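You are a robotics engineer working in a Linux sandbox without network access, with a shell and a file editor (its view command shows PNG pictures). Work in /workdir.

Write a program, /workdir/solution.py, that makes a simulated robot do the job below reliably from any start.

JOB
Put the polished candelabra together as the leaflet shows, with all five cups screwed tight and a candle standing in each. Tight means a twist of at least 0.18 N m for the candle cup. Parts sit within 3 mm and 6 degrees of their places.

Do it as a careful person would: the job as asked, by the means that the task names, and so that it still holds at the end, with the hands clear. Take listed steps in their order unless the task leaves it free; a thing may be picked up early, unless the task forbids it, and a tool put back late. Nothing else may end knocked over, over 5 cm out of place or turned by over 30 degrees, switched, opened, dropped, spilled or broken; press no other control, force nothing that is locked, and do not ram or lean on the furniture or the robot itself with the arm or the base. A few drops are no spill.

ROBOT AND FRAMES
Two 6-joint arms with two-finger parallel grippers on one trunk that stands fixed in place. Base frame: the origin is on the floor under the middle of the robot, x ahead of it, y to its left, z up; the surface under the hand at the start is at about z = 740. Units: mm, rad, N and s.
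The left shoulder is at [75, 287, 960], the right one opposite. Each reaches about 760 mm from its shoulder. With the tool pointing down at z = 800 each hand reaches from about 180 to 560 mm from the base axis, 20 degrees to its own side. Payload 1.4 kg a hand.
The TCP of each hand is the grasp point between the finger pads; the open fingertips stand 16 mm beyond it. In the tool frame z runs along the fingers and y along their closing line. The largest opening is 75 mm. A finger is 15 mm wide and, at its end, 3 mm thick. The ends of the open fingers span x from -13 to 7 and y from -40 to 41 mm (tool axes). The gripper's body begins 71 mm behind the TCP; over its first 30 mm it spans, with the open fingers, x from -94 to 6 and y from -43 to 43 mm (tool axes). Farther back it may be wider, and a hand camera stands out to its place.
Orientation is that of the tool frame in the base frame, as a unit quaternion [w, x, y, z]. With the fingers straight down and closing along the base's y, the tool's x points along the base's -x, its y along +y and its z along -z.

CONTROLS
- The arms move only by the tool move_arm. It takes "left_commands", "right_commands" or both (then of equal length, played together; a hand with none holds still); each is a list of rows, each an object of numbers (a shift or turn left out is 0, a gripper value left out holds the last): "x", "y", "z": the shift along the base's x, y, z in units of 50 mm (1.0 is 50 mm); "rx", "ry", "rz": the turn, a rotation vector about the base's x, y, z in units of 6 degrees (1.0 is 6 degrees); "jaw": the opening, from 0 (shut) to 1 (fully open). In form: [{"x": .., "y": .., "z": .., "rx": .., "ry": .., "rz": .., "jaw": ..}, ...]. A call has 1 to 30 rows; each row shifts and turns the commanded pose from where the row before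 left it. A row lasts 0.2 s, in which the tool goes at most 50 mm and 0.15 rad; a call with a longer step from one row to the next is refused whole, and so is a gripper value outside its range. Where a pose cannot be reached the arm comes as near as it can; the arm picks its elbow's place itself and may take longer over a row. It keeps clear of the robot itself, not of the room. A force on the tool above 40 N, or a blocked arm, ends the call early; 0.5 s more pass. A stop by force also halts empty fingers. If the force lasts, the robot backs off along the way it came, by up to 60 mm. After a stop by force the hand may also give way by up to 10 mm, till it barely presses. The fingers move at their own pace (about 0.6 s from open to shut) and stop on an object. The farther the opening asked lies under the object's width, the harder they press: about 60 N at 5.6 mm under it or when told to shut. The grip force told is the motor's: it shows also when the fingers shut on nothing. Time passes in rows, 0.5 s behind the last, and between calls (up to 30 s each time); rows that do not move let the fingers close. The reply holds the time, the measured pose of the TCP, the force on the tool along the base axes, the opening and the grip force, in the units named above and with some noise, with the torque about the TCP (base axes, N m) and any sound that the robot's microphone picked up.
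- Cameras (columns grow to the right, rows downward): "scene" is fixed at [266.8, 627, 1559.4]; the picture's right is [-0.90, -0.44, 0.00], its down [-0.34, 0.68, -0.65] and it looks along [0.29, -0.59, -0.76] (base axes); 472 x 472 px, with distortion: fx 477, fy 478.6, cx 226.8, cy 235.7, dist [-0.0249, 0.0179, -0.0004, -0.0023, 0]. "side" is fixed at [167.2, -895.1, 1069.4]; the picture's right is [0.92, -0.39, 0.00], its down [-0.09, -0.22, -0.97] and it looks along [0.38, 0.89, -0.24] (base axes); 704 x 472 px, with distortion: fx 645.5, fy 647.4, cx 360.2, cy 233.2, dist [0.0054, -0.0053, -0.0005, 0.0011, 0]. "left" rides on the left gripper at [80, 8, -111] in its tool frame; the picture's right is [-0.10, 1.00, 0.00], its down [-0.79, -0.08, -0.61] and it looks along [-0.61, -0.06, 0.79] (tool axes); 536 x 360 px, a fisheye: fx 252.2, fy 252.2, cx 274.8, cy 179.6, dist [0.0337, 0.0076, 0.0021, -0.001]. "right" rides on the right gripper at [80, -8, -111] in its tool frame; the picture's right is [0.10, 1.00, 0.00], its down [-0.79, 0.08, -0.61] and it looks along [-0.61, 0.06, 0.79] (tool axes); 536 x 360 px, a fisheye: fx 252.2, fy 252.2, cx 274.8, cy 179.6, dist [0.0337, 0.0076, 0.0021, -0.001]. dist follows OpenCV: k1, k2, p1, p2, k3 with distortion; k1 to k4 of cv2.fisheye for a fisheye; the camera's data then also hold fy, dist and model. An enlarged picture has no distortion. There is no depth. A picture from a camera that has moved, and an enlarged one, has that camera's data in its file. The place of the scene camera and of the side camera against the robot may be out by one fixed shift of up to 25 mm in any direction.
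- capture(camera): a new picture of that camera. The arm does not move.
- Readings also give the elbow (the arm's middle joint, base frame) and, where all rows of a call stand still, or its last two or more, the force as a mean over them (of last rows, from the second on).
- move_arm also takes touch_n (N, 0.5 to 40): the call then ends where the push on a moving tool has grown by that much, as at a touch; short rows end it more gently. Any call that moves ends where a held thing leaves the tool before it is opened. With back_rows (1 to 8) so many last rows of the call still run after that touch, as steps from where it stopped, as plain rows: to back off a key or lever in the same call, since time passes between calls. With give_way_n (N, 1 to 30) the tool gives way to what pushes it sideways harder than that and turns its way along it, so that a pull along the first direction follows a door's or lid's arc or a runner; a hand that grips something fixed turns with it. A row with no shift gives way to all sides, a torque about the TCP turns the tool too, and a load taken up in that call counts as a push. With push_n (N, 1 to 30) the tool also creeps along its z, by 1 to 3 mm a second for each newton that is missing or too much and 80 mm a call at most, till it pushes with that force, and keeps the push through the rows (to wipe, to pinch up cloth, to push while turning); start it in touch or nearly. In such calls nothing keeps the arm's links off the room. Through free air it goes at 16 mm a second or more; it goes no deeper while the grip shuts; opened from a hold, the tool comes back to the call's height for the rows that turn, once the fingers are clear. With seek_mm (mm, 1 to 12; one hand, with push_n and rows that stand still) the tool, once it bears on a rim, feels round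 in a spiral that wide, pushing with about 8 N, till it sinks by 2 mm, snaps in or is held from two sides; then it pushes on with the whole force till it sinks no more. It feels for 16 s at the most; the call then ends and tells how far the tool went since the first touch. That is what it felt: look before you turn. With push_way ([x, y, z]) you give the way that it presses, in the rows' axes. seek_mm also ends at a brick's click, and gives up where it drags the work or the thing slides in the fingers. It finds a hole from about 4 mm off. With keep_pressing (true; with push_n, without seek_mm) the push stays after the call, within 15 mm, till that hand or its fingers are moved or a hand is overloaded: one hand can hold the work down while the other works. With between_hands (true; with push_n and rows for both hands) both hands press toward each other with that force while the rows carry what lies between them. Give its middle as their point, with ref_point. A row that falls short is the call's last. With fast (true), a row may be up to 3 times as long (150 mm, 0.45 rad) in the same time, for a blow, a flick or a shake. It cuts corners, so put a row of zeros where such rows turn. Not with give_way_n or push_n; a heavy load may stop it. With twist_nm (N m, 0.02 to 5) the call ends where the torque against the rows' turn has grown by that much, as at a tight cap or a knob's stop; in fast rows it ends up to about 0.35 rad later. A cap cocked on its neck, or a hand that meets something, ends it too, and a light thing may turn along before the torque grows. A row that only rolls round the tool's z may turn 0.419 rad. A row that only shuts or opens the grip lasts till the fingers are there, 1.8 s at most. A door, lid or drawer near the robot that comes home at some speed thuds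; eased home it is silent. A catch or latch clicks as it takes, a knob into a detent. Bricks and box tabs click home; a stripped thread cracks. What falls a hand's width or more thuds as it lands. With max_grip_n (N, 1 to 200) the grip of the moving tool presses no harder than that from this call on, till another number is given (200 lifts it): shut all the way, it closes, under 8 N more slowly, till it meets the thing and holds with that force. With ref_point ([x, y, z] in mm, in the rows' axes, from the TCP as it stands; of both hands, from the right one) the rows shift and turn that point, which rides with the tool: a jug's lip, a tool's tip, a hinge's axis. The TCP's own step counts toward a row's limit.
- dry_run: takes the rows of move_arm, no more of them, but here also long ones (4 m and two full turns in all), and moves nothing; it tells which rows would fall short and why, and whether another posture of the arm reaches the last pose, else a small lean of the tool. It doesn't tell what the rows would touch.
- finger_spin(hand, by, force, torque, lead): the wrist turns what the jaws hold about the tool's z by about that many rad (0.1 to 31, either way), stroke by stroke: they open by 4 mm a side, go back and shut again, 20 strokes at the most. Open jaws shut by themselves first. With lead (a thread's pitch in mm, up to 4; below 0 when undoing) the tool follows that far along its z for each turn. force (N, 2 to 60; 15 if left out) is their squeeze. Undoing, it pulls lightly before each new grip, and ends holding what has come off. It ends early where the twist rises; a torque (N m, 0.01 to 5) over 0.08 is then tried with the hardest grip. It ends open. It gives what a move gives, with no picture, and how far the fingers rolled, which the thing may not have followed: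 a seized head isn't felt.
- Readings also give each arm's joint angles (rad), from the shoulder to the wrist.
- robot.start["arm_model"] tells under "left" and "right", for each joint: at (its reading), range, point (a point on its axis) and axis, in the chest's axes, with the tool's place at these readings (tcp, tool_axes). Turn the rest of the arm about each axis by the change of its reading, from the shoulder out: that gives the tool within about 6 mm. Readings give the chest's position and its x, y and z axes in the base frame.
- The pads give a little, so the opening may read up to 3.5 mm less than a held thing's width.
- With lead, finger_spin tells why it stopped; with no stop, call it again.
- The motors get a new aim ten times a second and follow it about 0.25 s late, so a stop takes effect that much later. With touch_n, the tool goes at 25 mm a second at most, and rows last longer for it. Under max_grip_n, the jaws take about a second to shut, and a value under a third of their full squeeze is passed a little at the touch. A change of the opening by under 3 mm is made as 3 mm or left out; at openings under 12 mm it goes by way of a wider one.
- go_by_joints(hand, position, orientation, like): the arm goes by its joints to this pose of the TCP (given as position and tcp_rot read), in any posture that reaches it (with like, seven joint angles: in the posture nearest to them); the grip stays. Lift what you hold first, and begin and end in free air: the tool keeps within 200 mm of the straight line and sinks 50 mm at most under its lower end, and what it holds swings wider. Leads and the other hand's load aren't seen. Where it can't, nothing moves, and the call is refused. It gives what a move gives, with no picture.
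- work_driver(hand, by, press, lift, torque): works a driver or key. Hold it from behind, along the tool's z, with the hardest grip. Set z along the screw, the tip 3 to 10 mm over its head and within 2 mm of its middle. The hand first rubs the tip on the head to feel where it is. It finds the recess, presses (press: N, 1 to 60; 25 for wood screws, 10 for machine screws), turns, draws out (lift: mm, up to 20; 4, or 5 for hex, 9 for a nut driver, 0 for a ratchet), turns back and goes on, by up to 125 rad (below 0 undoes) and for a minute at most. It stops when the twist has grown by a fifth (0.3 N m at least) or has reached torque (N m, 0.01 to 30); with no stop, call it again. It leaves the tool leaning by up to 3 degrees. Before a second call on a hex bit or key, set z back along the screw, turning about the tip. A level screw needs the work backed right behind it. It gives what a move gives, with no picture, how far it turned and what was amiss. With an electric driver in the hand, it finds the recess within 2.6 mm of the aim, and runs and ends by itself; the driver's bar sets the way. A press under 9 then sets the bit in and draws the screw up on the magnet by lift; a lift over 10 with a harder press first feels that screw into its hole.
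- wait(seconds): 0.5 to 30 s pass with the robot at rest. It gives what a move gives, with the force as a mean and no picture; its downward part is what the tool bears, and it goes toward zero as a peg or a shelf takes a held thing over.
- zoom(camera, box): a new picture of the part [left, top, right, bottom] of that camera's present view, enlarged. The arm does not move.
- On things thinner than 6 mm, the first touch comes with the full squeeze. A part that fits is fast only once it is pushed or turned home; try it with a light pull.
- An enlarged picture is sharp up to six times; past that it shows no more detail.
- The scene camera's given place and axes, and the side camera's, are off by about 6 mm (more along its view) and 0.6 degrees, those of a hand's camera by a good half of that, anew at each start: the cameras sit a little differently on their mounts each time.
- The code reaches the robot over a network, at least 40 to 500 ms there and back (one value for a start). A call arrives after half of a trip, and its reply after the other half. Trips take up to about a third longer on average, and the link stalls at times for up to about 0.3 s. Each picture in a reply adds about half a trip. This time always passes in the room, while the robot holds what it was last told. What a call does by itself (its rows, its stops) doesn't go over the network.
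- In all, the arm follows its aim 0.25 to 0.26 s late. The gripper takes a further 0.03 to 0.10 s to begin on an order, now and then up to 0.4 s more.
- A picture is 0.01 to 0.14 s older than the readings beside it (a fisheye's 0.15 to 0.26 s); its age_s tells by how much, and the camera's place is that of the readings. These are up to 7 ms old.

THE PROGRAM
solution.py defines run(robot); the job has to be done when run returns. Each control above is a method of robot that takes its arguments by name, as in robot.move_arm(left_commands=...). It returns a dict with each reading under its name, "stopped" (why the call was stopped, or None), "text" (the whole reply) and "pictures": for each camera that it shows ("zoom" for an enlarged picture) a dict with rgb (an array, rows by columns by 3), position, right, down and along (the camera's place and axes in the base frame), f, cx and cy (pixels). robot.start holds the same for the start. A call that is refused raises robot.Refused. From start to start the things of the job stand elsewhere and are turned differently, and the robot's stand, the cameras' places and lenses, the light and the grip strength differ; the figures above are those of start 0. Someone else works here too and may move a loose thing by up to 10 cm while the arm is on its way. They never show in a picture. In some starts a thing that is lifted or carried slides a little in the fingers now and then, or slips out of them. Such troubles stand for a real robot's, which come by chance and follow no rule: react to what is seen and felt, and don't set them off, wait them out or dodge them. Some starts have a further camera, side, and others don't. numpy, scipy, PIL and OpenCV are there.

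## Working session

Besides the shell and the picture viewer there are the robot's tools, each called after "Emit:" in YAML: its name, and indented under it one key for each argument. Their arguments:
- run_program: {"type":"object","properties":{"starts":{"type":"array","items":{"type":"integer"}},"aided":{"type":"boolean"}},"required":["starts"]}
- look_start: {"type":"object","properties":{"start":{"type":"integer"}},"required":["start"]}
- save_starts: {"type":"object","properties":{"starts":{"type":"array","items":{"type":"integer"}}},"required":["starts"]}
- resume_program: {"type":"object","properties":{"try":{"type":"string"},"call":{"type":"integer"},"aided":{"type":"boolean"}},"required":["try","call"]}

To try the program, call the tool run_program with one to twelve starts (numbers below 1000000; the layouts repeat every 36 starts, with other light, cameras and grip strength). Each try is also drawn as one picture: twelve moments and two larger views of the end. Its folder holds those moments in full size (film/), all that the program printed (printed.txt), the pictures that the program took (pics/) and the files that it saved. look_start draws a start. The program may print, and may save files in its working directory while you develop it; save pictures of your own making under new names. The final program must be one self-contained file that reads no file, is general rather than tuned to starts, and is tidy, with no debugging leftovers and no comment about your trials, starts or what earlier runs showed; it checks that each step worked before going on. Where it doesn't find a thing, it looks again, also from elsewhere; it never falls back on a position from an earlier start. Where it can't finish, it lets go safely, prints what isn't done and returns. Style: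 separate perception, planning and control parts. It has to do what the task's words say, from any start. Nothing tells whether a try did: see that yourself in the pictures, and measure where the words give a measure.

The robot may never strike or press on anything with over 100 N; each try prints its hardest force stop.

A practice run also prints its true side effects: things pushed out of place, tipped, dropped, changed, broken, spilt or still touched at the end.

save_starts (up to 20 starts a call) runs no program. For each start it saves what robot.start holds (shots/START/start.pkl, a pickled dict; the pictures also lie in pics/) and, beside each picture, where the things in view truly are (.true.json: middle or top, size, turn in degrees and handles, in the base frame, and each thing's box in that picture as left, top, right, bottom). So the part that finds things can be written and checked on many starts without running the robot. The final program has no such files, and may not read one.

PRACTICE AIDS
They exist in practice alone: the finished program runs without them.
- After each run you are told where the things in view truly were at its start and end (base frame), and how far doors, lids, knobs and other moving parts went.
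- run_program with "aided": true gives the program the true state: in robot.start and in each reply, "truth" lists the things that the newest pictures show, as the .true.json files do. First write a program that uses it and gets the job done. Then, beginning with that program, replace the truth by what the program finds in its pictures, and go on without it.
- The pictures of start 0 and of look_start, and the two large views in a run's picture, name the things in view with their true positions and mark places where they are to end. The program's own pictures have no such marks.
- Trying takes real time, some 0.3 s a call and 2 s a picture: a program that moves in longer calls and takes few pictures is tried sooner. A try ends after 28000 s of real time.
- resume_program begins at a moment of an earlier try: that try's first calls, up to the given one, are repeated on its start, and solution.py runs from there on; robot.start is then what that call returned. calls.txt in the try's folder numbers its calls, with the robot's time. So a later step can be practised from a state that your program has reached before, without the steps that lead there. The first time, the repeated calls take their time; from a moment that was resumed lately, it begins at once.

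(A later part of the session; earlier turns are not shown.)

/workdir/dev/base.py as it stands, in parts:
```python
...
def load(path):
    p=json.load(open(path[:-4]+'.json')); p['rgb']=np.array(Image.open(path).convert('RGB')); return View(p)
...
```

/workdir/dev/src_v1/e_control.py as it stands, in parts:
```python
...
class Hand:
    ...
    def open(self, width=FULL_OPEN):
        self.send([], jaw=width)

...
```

```bash
cd /workdir; cat dev/harness.py dev/devjob.py dev/build.py dev/sum.py dev/lg.sh dev/calls.py dev/ov.py; ls; ls runs 2>/dev/null | tail -30
```

```text
"dev only: logging, overlays, checkpoints"
import core, pickle, os, time, cv2, numpy as np
from core import *
from PIL import Image
np.set_printoptions(precision=2,suppress=True,linewidth=200)
import sys
def quiet(): sys.stdout=open('log.txt','w',buffering=1)
S=dict(n=0,truth={},fits=0,draw=True,calls=[])
_call=core.Link.call
def call(self,name,**k):
    t0=time.time(); r=_call(self,name,**k); rt=S.setdefault('rt',{}).setdefault(name,[0,0]); rt[0]+=1; rt[1]+=time.time()-t0; S['n']+=1; S['clock']=r.get('clock',S.get('clock'))
    if 'truth' in r:
        S['truth']=r['truth']; old=S.setdefault('seen',{}); held=[h.held.kind for h in self.hands if h.held]
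        for t in r['truth']:
            kd=t['name'].split()[-1]
            if kd in('pan','candle','cup'): continue
            if kd in old and kd not in held and old[kd][1] and np.linalg.norm(np.subtract(t['centre'],old[kd][0]))>4: print(f"   [{S['n']}] TRUTH {kd} moved",old[kd][0],t['centre'],'tilt',t['tilt'])
            old[kd]=(t['centre'],kd not in held)
        for t in r['truth']:
            kd=t['name'].split()[-1]; key=(kd,*np.round(np.array(t['centre'])/8),round(t['tilt']/15))
            if t['tilt']>12 and kd not in held and key not in S.setdefault('tilted',set()): S['tilted'].add(key); print(f"   [{S['n']}] TRUTH {kd} tilted",t['centre'],t['tilt'],t['yaw'])
    S['calls'].append((S['n'],name,k,{a:b for a,b in r.items() if a not in('pictures','text')}))
    if r.get('stopped'): print(f"   [{S['n']}] STOPPED:",r['stopped'].replace('; the commanded pose is now the measured one',''))
    extra=[l for l in r.get('text','').split('\n') if name not in('zoom','capture') and not l.startswith(('clock','left_','right_','chest','left joints','right joints','truth','stopped','stops so far'))]
    if extra: print(f"   [{S['n']}] {name}:",' | '.join(extra)[:400])
    return r
core.Link.call=call
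def overlay(fit):
    im=fit.view.rgb.copy()
    for p in fit.outlines(fit.y)[0]: cv2.circle(im,(int(p[0]*16),int(p[1]*16)),9,(0,255,255) if fit.score>core.Scene.GOOD else (255,0,255),-1,cv2.LINE_AA,4)
    return im
def report(fit,tag):
    S['fits']+=1; kinds=[t.kind for t in fit.things]; d=(fit.spread@fit.y).reshape(-1,6)[0]
    print(f"   [{S['n']}] {tag} {'+'.join(kinds) if len(kinds)<3 else kinds[0]+'+%d'%(len(kinds)-1)} f={fit.view.focal[0]:.0f} score {fit.score:.2f} n={int(fit.counts.sum())} chi={np.linalg.norm(fit.y):.1f} d={d[:3].round(1)} {np.degrees(d[3:]).round(1)}")
    if S['draw']:
        os.makedirs('ov',exist_ok=True); cv2.imwrite(f"ov/{S['n']:04d}_{S['fits']:04d}_{kinds[0]}.jpg",overlay(fit)[...,::-1],[cv2.IMWRITE_JPEG_QUALITY,88])
_solve=core.Fit.solve
def solve(self,guesses=None):
    r=_solve(self,guesses); S.setdefault('recent',[]).append(self); del S['recent'][:-4]; return r
core.Fit.solve=solve
_accept=core.Scene.accept
def accept(self,camera,fit):
    rec=[f for f in S['recent'] if f.view is fit.view]
    report(fit,camera.name+(' SLIPPED(%.2f)'%rec[0].score if len(rec)>1 and fit is rec[-1] and not S.get('ident') else '')); return _accept(self,camera,fit)
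core.Scene.accept=accept
_observe=core.Scene.observe
def observe(self,camera,view,things,slack=None):
    r=_observe(self,camera,view,things,slack)
    if r is None and view is not None: report(S['recent'][-1],camera.name+' MISS')
    return r
core.Scene.observe=observe
_identify=core.Scene.identify
def identify(self,camera,thing,cands):
    S['ident']=1; r=_identify(self,camera,thing,cands); S['ident']=0
    print(f"   [{S['n']}] identify {thing.kind} by {camera.name}:",r,[(round(float(w),2),T[:3,3].round().tolist()) for w,T in cands],'->',thing.at() if r else ''); return r
core.Scene.identify=identify
def truth(kind):
    return [(t['centre'],t['yaw'],t['tilt']) for t in S['truth'] if t['name'].endswith(kind)]
def checkpoint(obj,link,name):
    robot=link.robot; link.robot=None
    pickle.dump((obj,S['n']),open(f'ck_{name}.pkl','wb')); link.robot=robot; print(f"== checkpoint {name} after call {S['n']} clock {S.get('clock')}",flush=True)
def restore(robot,run,name,link=lambda o:o.link):
    obj,n=pickle.load(open(f'/workdir/runs/{run}/ck_{name}.pkl','rb')); link(obj).robot=robot; S['n']=n; return obj
def dump(): pickle.dump(S['calls'],open('calls.pkl','wb'))
"dev: tracing and step checkpoints"
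from harness import *
import traceback
def wrapm(cls,name,after):
    f=getattr(cls,name)
    def g(self,*a,**k):
        r=f(self,*a,**k); after(self,r,*a,**k); return r
    setattr(cls,name,g)
def P(*a): print(f"  [{S['n']}]",*a)
wrapm(Job,'take',lambda j,h,thing,seat:P('took',thing.kind,h.side,'pitch %.0f'%np.degrees(h.pitch),'w',h.value('width'),'in hand',thing.local[:3,3],'axis',np.degrees(thing.axis()[:2])))
wrapm(Job,'align',lambda j,r,h,seat:P('aligned',seat.offset(h.held)-seat.entry*UP,'doubt',np.sqrt(np.diag(j.scene.doubt(h.held,seat.bearer,h.held.at())))[:3],'in hand',h.held.local[:3,3]))
wrapm(Job,'insert',lambda j,h,seat:P('inserted',seat.offset(h.held),np.degrees(h.held.axis()[:2]),'F',h.value('wrist_force')))
wrapm(Job,'confirm',lambda j,r,seat,*a:P('confirmed',seat.kind,seat.offset(seat.thing),'cross yaw %.0f'%np.degrees(heading(j.parts['cross'].world()[:3,0])),'foot',j.parts['foot'].at()[:2]))
_t=Job.tighten
def tighten(self,hand,seat,low,idle):
    n=len(S['calls']); y=hand.yaw(); r=_t(self,hand,seat,low,idle)
    P('TIGHTEN',r,'idle %.2f'%idle,'h %.1f'%seat.offset(hand.held)[2],'turn %.0f'%np.degrees(y-hand.yaw()),[c[3][hand.side+'_torque'][2] for c in S['calls'][n:] if c[1]=='move_arm'],'side',seat.offset(hand.held)[:2]); return r
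Job.tighten=tighten
wrapm(Job,'close_on',lambda j,r,h,thing,f:thing.kind=='cup' and P('gripped cup z %.1f'%thing.at()[2],thing.local[:3,3]))
_ps=core.plan_strokes
def ps(*a):
    r=_ps(*a); P('strokes',np.degrees(r)); return r
core.plan_strokes=ps
_b=Job.back_off
def back_off(self):
    P('TROUBLE',repr(sys.exc_info()[1]))
    if 'go down' not in repr(sys.exc_info()[1]): S['ntr']=S.get('ntr',0)+1; checkpoint(self,self.link,'trouble%d'%S['ntr'])
    return _b(self)
Job.back_off=back_off
_studs=Job.studs
def studs(self,kind,*a,**k):
    c=self.__dict__.setdefault('dev_studs',{})
    if kind not in c: c[kind]=_studs(self,kind,*a,**k)
    return c[kind]
Job.studs=studs
def devrun(robot,run=None,ck=None,until=None,noside=False,hook=None):
    quiet(); t0=time.time(); c0=time.process_time(); out='done'
    if run: job=restore(robot,run,ck)
    else:
        job=Job(robot); job.dev_done=[]
        if noside: job.scene.fixed=[c for c in job.scene.fixed if c.name!='side']
    if hook: hook(job)
    try:
        for name,*step in job.steps():
            if name in job.dev_done: continue
            print(f"STEP {name}")
            job.attempt(*step); job.dev_done.append(name)
            tag=name.replace(' of 5','').replace('the ','').replace(' ','')
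            checkpoint(job,job.link,tag)
            if tag==until: break
    except Trouble as e: out=f'GAVE UP at {name}: {e}'
    except Exception: out=f'CRASH at {name}'; traceback.print_exc(file=sys.stdout)
    dump(); print('END',out,'real %.0f cpu %.0f'%(time.time()-t0,time.process_time()-c0),{k:(v[0],round(v[1])) for k,v in S['rt'].items()})
    print(out,file=sys.__stdout__)
import glob,sys
src=''.join(open(f).read() for f in sorted(glob.glob('/workdir/dev/src/*.py')))
open('/workdir/dev/core.py','w').write(src.rstrip()+'\n')
if 'final' in sys.argv: open('/workdir/solution.py','w').write(src.rstrip()+'\n')
import sys,glob,re
pat=sys.argv[1] if len(sys.argv)>1 else sorted(glob.glob('/workdir/runs/*'))[-1].split('/')[-1][:3]
keys=sys.argv[2] if len(sys.argv)>2 else 'TROUBLE|END|SLIPPED|TRUTH|Traceback|Error|heard|sound|thud|crack'
for d in sorted(glob.glob(f'/workdir/runs/{pat}*')):
    print('##',d.split('/')[-1]); step=''
    for l in open(d+'/log.txt'):
        if l.startswith('STEP'): step=l[5:].strip()
        elif re.search(keys,l): print('  ',step,'|',l.strip()[:210])
f () 
{ 
    awk -v a=$2 -v b=$3 '{ if (match($0,/\[[0-9]+\]/)) {n=substr($0,RSTART+1,RLENGTH-2)+0; if(n>=a&&n<=b) print}}' runs/$1/log.txt | grep -v "TRUTH cup" | cut -c1-${4:-150}
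}
f "$@"
import pickle,sys,numpy as np
np.set_printoptions(precision=2,suppress=True,linewidth=200)
run,a,b=sys.argv[1],int(sys.argv[2]),int(sys.argv[3])
C=pickle.load(open(f'/workdir/runs/{run}/calls.pkl','rb'))
for n,name,k,r in C:
    if a<=n<=b and name=='move_arm':
        side='left' if 'left_commands' in k else 'right'
        rows=k[side+'_commands']
        tot=np.array([[q.get(x,0) for x in ('x','y','z','rx','ry','rz')] for q in rows]).sum(0)*[50,50,50,6,6,6]
        print(n,side[0],len(rows),tot,{x:y for x,y in k.items() if 'commands' not in x},'t',r['clock'],r[side+'_position'],'F',r[side+'_wrist_force'],'w',r[side+'_width'],r['stopped'])
import sys,glob; sys.path.insert(0,'/workdir/dev')
from base import sheet
from PIL import Image,ImageDraw
run=glob.glob(f'/workdir/runs/{sys.argv[1]}*')[0]; a,b=int(sys.argv[2]),int(sys.argv[3]); sc=float(sys.argv[4]) if len(sys.argv)>4 else 0.7
fs=[f for f in sorted(glob.glob(run+'/ov/*.jpg')) if a<=int(f.split('/')[-1][:4])<=b]
ims=[]
for f in fs[:24]:
    i=Image.open(f); i=i.resize((int(i.width*sc),int(i.height*sc)),Image.LANCZOS); ImageDraw.Draw(i).text((3,3),f.split('/')[-1][:-4],fill=(255,255,0)); ims.append(i)
sheet(ims,min(len(ims),int(1550//ims[0].width)),'/tmp/ov.png')
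dev
pics
runs
shots
solution.py
start0
006_start0
007_start0
007_start3
008_start3
009_start0
010_start0
011_start0
012_start0
013_start0
014_start0
015_start0
016_start0
017_start0
018_start0
018_start1
018_start2
018_start3
019_start1
020_start10
020_start11
020_start12
020_start13
020_start14
020_start15
020_start4
020_start5
020_start6
020_start7
020_start8
020_start9
```

```bash
cd /workdir; python3 dev/sum.py 020_start10 'TROUBLE|TRUTH|STOPPED.*(left|leave|slip|held|lost)' | head -12; python3 dev/sum.py 020_start13 'TRUTH' | head -5;  python3 - <<'E'
import pickle,numpy as np
for s in (10,11,12,13):
    C=pickle.load(open(f'/workdir/runs/020_start{s}/calls.pkl','rb'))
    last={}
    for n,name,k,r in C:
        for t in r.get('truth',[]) or []:
            kd=t['name']
            held=any(abs(r.get(h+'_grip_force',0))>3 for h in('left','right'))
            if kd in last and np.linalg.norm(np.subtract(t['centre'],last[kd][0]))>25 and abs(t['centre'][2]-last[kd][0][2])<1 and kd.split()[-1] in('foot','cup'): print(s,n,kd,last[kd],t['centre'],t['yaw'])
            last[kd]=(t['centre'],t['yaw'],n)
    if s==10:
        print([t['name'] for t in C[5][3].get('truth',[])], list(last))
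        for n,name,k,r in C:
            if r.get('stopped') and 'touch' not in r['stopped'] and 'twist' not in r['stopped']: print(n,r['stopped'][:200],r['left_width'],r['right_width'],[ (c[0],c[3].get('right_width')) for c in C[n:n+2]])
E
```

```text
## 020_start10
   standing the foot | [49] TRUTH foot moved [512.0, 38.0, 816.0] [512.0, 123.0, 816.0] tilt 0
   standing the foot | [50] TROUBLE Trouble('the foot is not where it was')
   pan 1 of 5 | [208] STOPPED: stopped in row 6 (right hand): the held thing left the tool
   pan 1 of 5 | [209] TROUBLE Trouble('the pan has slipped out of the fingers')
   pan 1 of 5 | [243] TROUBLE Trouble('the pan is not where it was')
   pan 1 of 5 | [274] TROUBLE Trouble('cannot find the pan')
   pan 1 of 5 | [302] TROUBLE Trouble('the pan is not where it was')
   pan 1 of 5 | [312] TROUBLE Trouble('the pan is not where it was')
   pan 1 of 5 | [322] TROUBLE Trouble('the pan is not where it was')
   pan 1 of 5 | [333] TROUBLE Trouble('the pan is not where it was')
## 020_start13
   the collar | [68] TRUTH foot moved [276.0, 8.0, 816.0] [256.0, 100.0, 816.0] tilt 0
10 49 candelabra foot ([512.0, 38.0, 816.0], -106.0, 48) [512.0, 123.0, 816.0] -109.0
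['candelabra foot', 'brass collar', 'brass baluster', 'brass sleeve', 'brass arm cross', 'drip pan', 'red candle', 'drip pan', 'red candle', 'drip pan', 'red candle', 'drip pan', 'red candle', 'drip pan', 'red candle', 'candle cup'] ['candelabra foot', 'brass collar', 'brass baluster', 'brass sleeve', 'brass arm cross', 'drip pan', 'red candle', 'candle cup']
208 stopped in row 6 (right hand): the held thing left the tool; the commanded pose is now the measured one 38.0 31.6 [(209, 10.4), (210, 40.0)]
12 492 candle cup ([487.0, -283.0, 768.0], -87.0, 492) [431.0, -375.0, 768.0] -84.0
12 492 candle cup ([431.0, -375.0, 768.0], -84.0, 492) [437.0, -440.0, 768.0] -84.0
12 493 candle cup ([437.0, -440.0, 768.0], -84.0, 492) [487.0, -283.0, 768.0] -87.0
12 493 candle cup ([487.0, -283.0, 768.0], -87.0, 493) [431.0, -375.0, 768.0] -84.0
12 493 candle cup ([431.0, -375.0, 768.0], -84.0, 493) [437.0, -440.0, 768.0] -84.0
12 494 candle cup ([437.0, -440.0, 768.0], -84.0, 493) [487.0, -283.0, 768.0] -87.0
12 494 candle cup ([487.0, -283.0, 768.0], -87.0, 494) [431.0, -375.0, 768.0] -84.0
12 494 candle cup ([431.0, -375.0, 768.0], -84.0, 494) [437.0, -440.0, 768.0] -84.0
12 495 candle cup ([437.0, -440.0, 768.0], -84.0, 494) [487.0, -283.0, 768.0] -87.0
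12 495 candle cup ([487.0, -283.0, 768.0], -87.0, 495) [431.0, -375.0, 768.0] -84.0
12 495 candle cup ([431.0, -375.0, 768.0], -84.0, 495) [437.0, -440.0, 768.0] -84.0
12 496 candle cup ([437.0, -440.0, 768.0], -84.0, 495) [487.0, -283.0, 768.0] -87.0
12 496 candle cup ([487.0, -283.0, 768.0], -87.0, 496) [431.0, -375.0, 768.0] -84.0
12 496 candle cup ([431.0, -375.0, 768.0], -84.0, 496) [437.0, -440.0, 768.0] -84.0
12 497 candle cup ([437.0, -440.0, 768.0], -84.0, 496) [487.0, -283.0, 768.0] -87.0
12 497 candle cup ([487.0, -283.0, 768.0], -87.0, 497) [431.0, -375.0, 768.0] -84.0
12 497 candle cup ([431.0, -375.0, 768.0], -84.0, 497) [437.0, -440.0, 768.0] -84.0
12 498 candle cup ([437.0, -440.0, 768.0], -84.0, 497) [487.0, -283.0, 768.0] -87.0
12 498 candle cup ([487.0, -283.0, 768.0], -87.0, 498) [431.0, -375.0, 768.0] -84.0
12 498 candle cup ([431.0, -375.0, 768.0], -84.0, 498) [437.0, -440.0, 768.0] -84.0
12 507 candle cup ([487.0, -283.0, 768.0], -87.0, 507) [431.0, -375.0, 768.0] -84.0
12 507 candle cup ([431.0, -375.0, 768.0], -84.0, 507) [437.0, -440.0, 768.0] -84.0
12 508 candle cup ([437.0, -440.0, 768.0], -84.0, 507) [487.0, -283.0, 768.0] -87.0
12 508 candle cup ([487.0, -283.0, 768.0], -87.0, 508) [431.0, -375.0, 768.0] -84.0
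12 508 candle cup ([431.0, -375.0, 768.0], -84.0, 508) [437.0, -440.0, 768.0] -84.0
12 509 candle cup ([437.0, -440.0, 768.0], -84.0, 508) [487.0, -283.0, 768.0] -87.0
12 509 candle cup ([487.0, -283.0, 768.0], -87.0, 509) [431.0, -375.0, 768.0] -84.0
12 509 candle cup ([431.0, -375.0, 768.0], -84.0, 509) [437.0, -440.0, 768.0] -84.0
12 510 candle cup ([437.0, -440.0, 768.0], -84.0, 509) [487.0, -283.0, 768.0] -87.0
12 510 candle cup ([487.0, -283.0, 768.0], -87.0, 510) [431.0, -375.0, 768.0] -84.0
12 510 candle cup ([431.0, -375.0, 768.0], -84.0, 510) [437.0, -440.0, 768.0] -84.0
12 511 candle cup ([437.0, -440.0, 768.0], -84.0, 510) [487.0, -283.0, 768.0] -87.0
12 511 candle cup ([487.0, -283.0, 768.0], -87.0, 511) [431.0, -375.0, 768.0] -84.0
12 511 candle cup ([431.0, -375.0, 768.0], -84.0, 511) [437.0, -440.0, 768.0] -84.0
12 512 candle cup ([437.0, -440.0, 768.0], -84.0, 511) [487.0, -283.0, 768.0] -87.0
12 512 candle cup ([487.0, -283.0, 768.0], -87.0, 512) [431.0, -375.0, 768.0] -84.0
12 512 candle cup ([431.0, -375.0, 768.0], -84.0, 512) [437.0, -440.0, 768.0] -84.0
12 513 candle cup ([437.0, -440.0, 768.0], -84.0, 512) [487.0, -283.0, 768.0] -87.0
12 513 candle cup ([487.0, -283.0, 768.0], -87.0, 513) [431.0, -375.0, 768.0] -84.0
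12 513 candle cup ([431.0, -375.0, 768.0], -84.0, 513) [437.0, -440.0, 768.0] -84.0
12 514 candle cup ([437.0, -440.0, 768.0], -84.0, 513) [487.0, -283.0, 768.0] -87.0
12 514 candle cup ([487.0, -283.0, 768.0], -87.0, 514) [431.0, -375.0, 768.0] -84.0
12 514 candle cup ([431.0, -375.0, 768.0], -84.0, 514) [437.0, -440.0, 768.0] -84.0
12 515 candle cup ([437.0, -440.0, 768.0], -84.0, 514) [487.0, -283.0, 768.0] -87.0
12 515 candle cup ([487.0, -283.0, 768.0], -87.0, 515) [431.0, -375.0, 768.0] -84.0
12 515 candle cup ([431.0, -375.0, 768.0], -84.0, 515) [437.0, -440.0, 768.0] -84.0
12 516 candle cup ([437.0, -440.0, 768.0], -84.0, 515) [487.0, -283.0, 768.0] -87.0
12 516 candle cup ([487.0, -283.0, 768.0], -87.0, 516) [431.0, -375.0, 768.0] -84.0
12 516 candle cup ([431.0, -375.0, 768.0], -84.0, 516) [437.0, -440.0, 768.0] -84.0
13 68 candelabra foot ([276.0, 8.0, 816.0], -118.0, 67) [256.0, 100.0, 816.0] -119.0
```

```bash
cd /workdir; grep -h SLIPPED runs/020_*/log.txt | grep -v "foot+" | cut -c1-140 | head -40
```

```text
   [68] left SLIPPED(0.38) foot f=396 score 0.80 n=432 chi=1.0 d=[-0.3  0.2 -3.4] [0.1 0.2 0. ]
   [125] left SLIPPED(0.25) cross f=299 score 0.70 n=332 chi=1.3 d=[ 0.  -0.  -5.1] [-0.6  0.3  0.1]
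   [280] right SLIPPED(0.26) pan f=1077 score 0.80 n=689 chi=0.8 d=[ 1.1 -1.2  2.1] [-0.1  0.1  0.1]
   [59] right SLIPPED(0.41) foot f=376 score 0.78 n=429 chi=1.1 d=[3.3 1.8 0.1] [ 1.1 -2.  -0. ]
   [93] left SLIPPED(0.16) collar f=1327 score 0.70 n=374 chi=1.1 d=[-0.7 -0.8  2.9] [-0.2  1.2 -0.2]
   [338] right SLIPPED(0.20) pan f=1142 score 0.67 n=703 chi=1.5 d=[-0.5 -0.   0.3] [ 0.3  6.4 -0.2]
   [351] right SLIPPED(0.19) pan f=1142 score 0.63 n=704 chi=1.5 d=[-0.4 -0.   0.6] [0.7 7.3 0.4]
   [377] right SLIPPED(0.17) pan f=1142 score 0.54 n=712 chi=1.4 d=[-0.8  0.1  0.6] [2.  9.3 0.6]
   [400] right SLIPPED(0.52) pan f=1140 score 0.58 n=725 chi=0.5 d=[-0.4  0.1  0. ] [0.8 3.1 0.1]
   [315] right SLIPPED(0.19) pan f=1115 score 0.85 n=685 chi=0.9 d=[-0.4 -0.4 -2.9] [-2.5  2.3 -0.1]
   [754] right SLIPPED(0.80) candle f=722 score 0.85 n=177 chi=0.7 d=[-0.1 -0.3  0.7] [ 2.1 -1.5 -0.1]
   [62] left SLIPPED(0.11) foot f=387 score 0.80 n=359 chi=3.0 d=[ -4.9  12.8 -32.6] [4.1 2.7 0.5]
   [549] right SLIPPED(0.06) cup f=1279 score 0.79 n=378 chi=1.1 d=[ 0.2 -0.  -3.9] [ 0.2 -0.5  0.1]
   [675] right SLIPPED(0.46) candle f=721 score 0.77 n=163 chi=1.3 d=[1.5 0.5 4. ] [ 0.6 -0.7 -0.2]
   [730] right SLIPPED(0.53) candle f=782 score 0.83 n=173 chi=2.3 d=[1.5 0.6 3.8] [ 0.8  0.1 -0.3]
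   [752] right SLIPPED(0.77) candle f=794 score 0.83 n=186 chi=1.0 d=[-0.1 -0.5  1.2] [ 2.1 -1.4 -0. ]
   [787] right SLIPPED(0.79) candle f=811 score 0.84 n=202 chi=1.2 d=[-0.2 -0.6  1.3] [ 1.5 -1.2 -0. ]
   [671] right SLIPPED(0.57) candle f=813 score 0.90 n=188 chi=1.1 d=[1.6 0.7 2.4] [ 0.5 -0.6 -0.1]
   [718] right SLIPPED(0.72) candle f=805 score 0.87 n=179 chi=2.6 d=[1.7 0.5 1.4] [ 0.4 -0.8 -0.2]
   [76] left SLIPPED(0.20) collar f=1329 score 0.68 n=342 chi=0.8 d=[ 2.8 -1.6  0.4] [ 0.1 -0.   0. ]
   [59] left SLIPPED(0.38) foot f=372 score 0.79 n=429 chi=1.6 d=[ 5.3 -3.  -0. ] [-1.6 -2.9 -0. ]
   [304] right SLIPPED(0.35) pan f=1164 score 0.75 n=694 chi=1.2 d=[ 0.4  0.4 -4.3] [ 1.6 -1.3  0. ]
   [527] right SLIPPED(0.21) cup f=1284 score 0.72 n=396 chi=0.7 d=[ 1.8 -0.   2. ] [ 0. -0.  0.]
   [764] right SLIPPED(0.81) candle f=821 score 0.86 n=200 chi=1.1 d=[-0.2 -0.5  1.1] [ 1.7 -1.4 -0. ]
```

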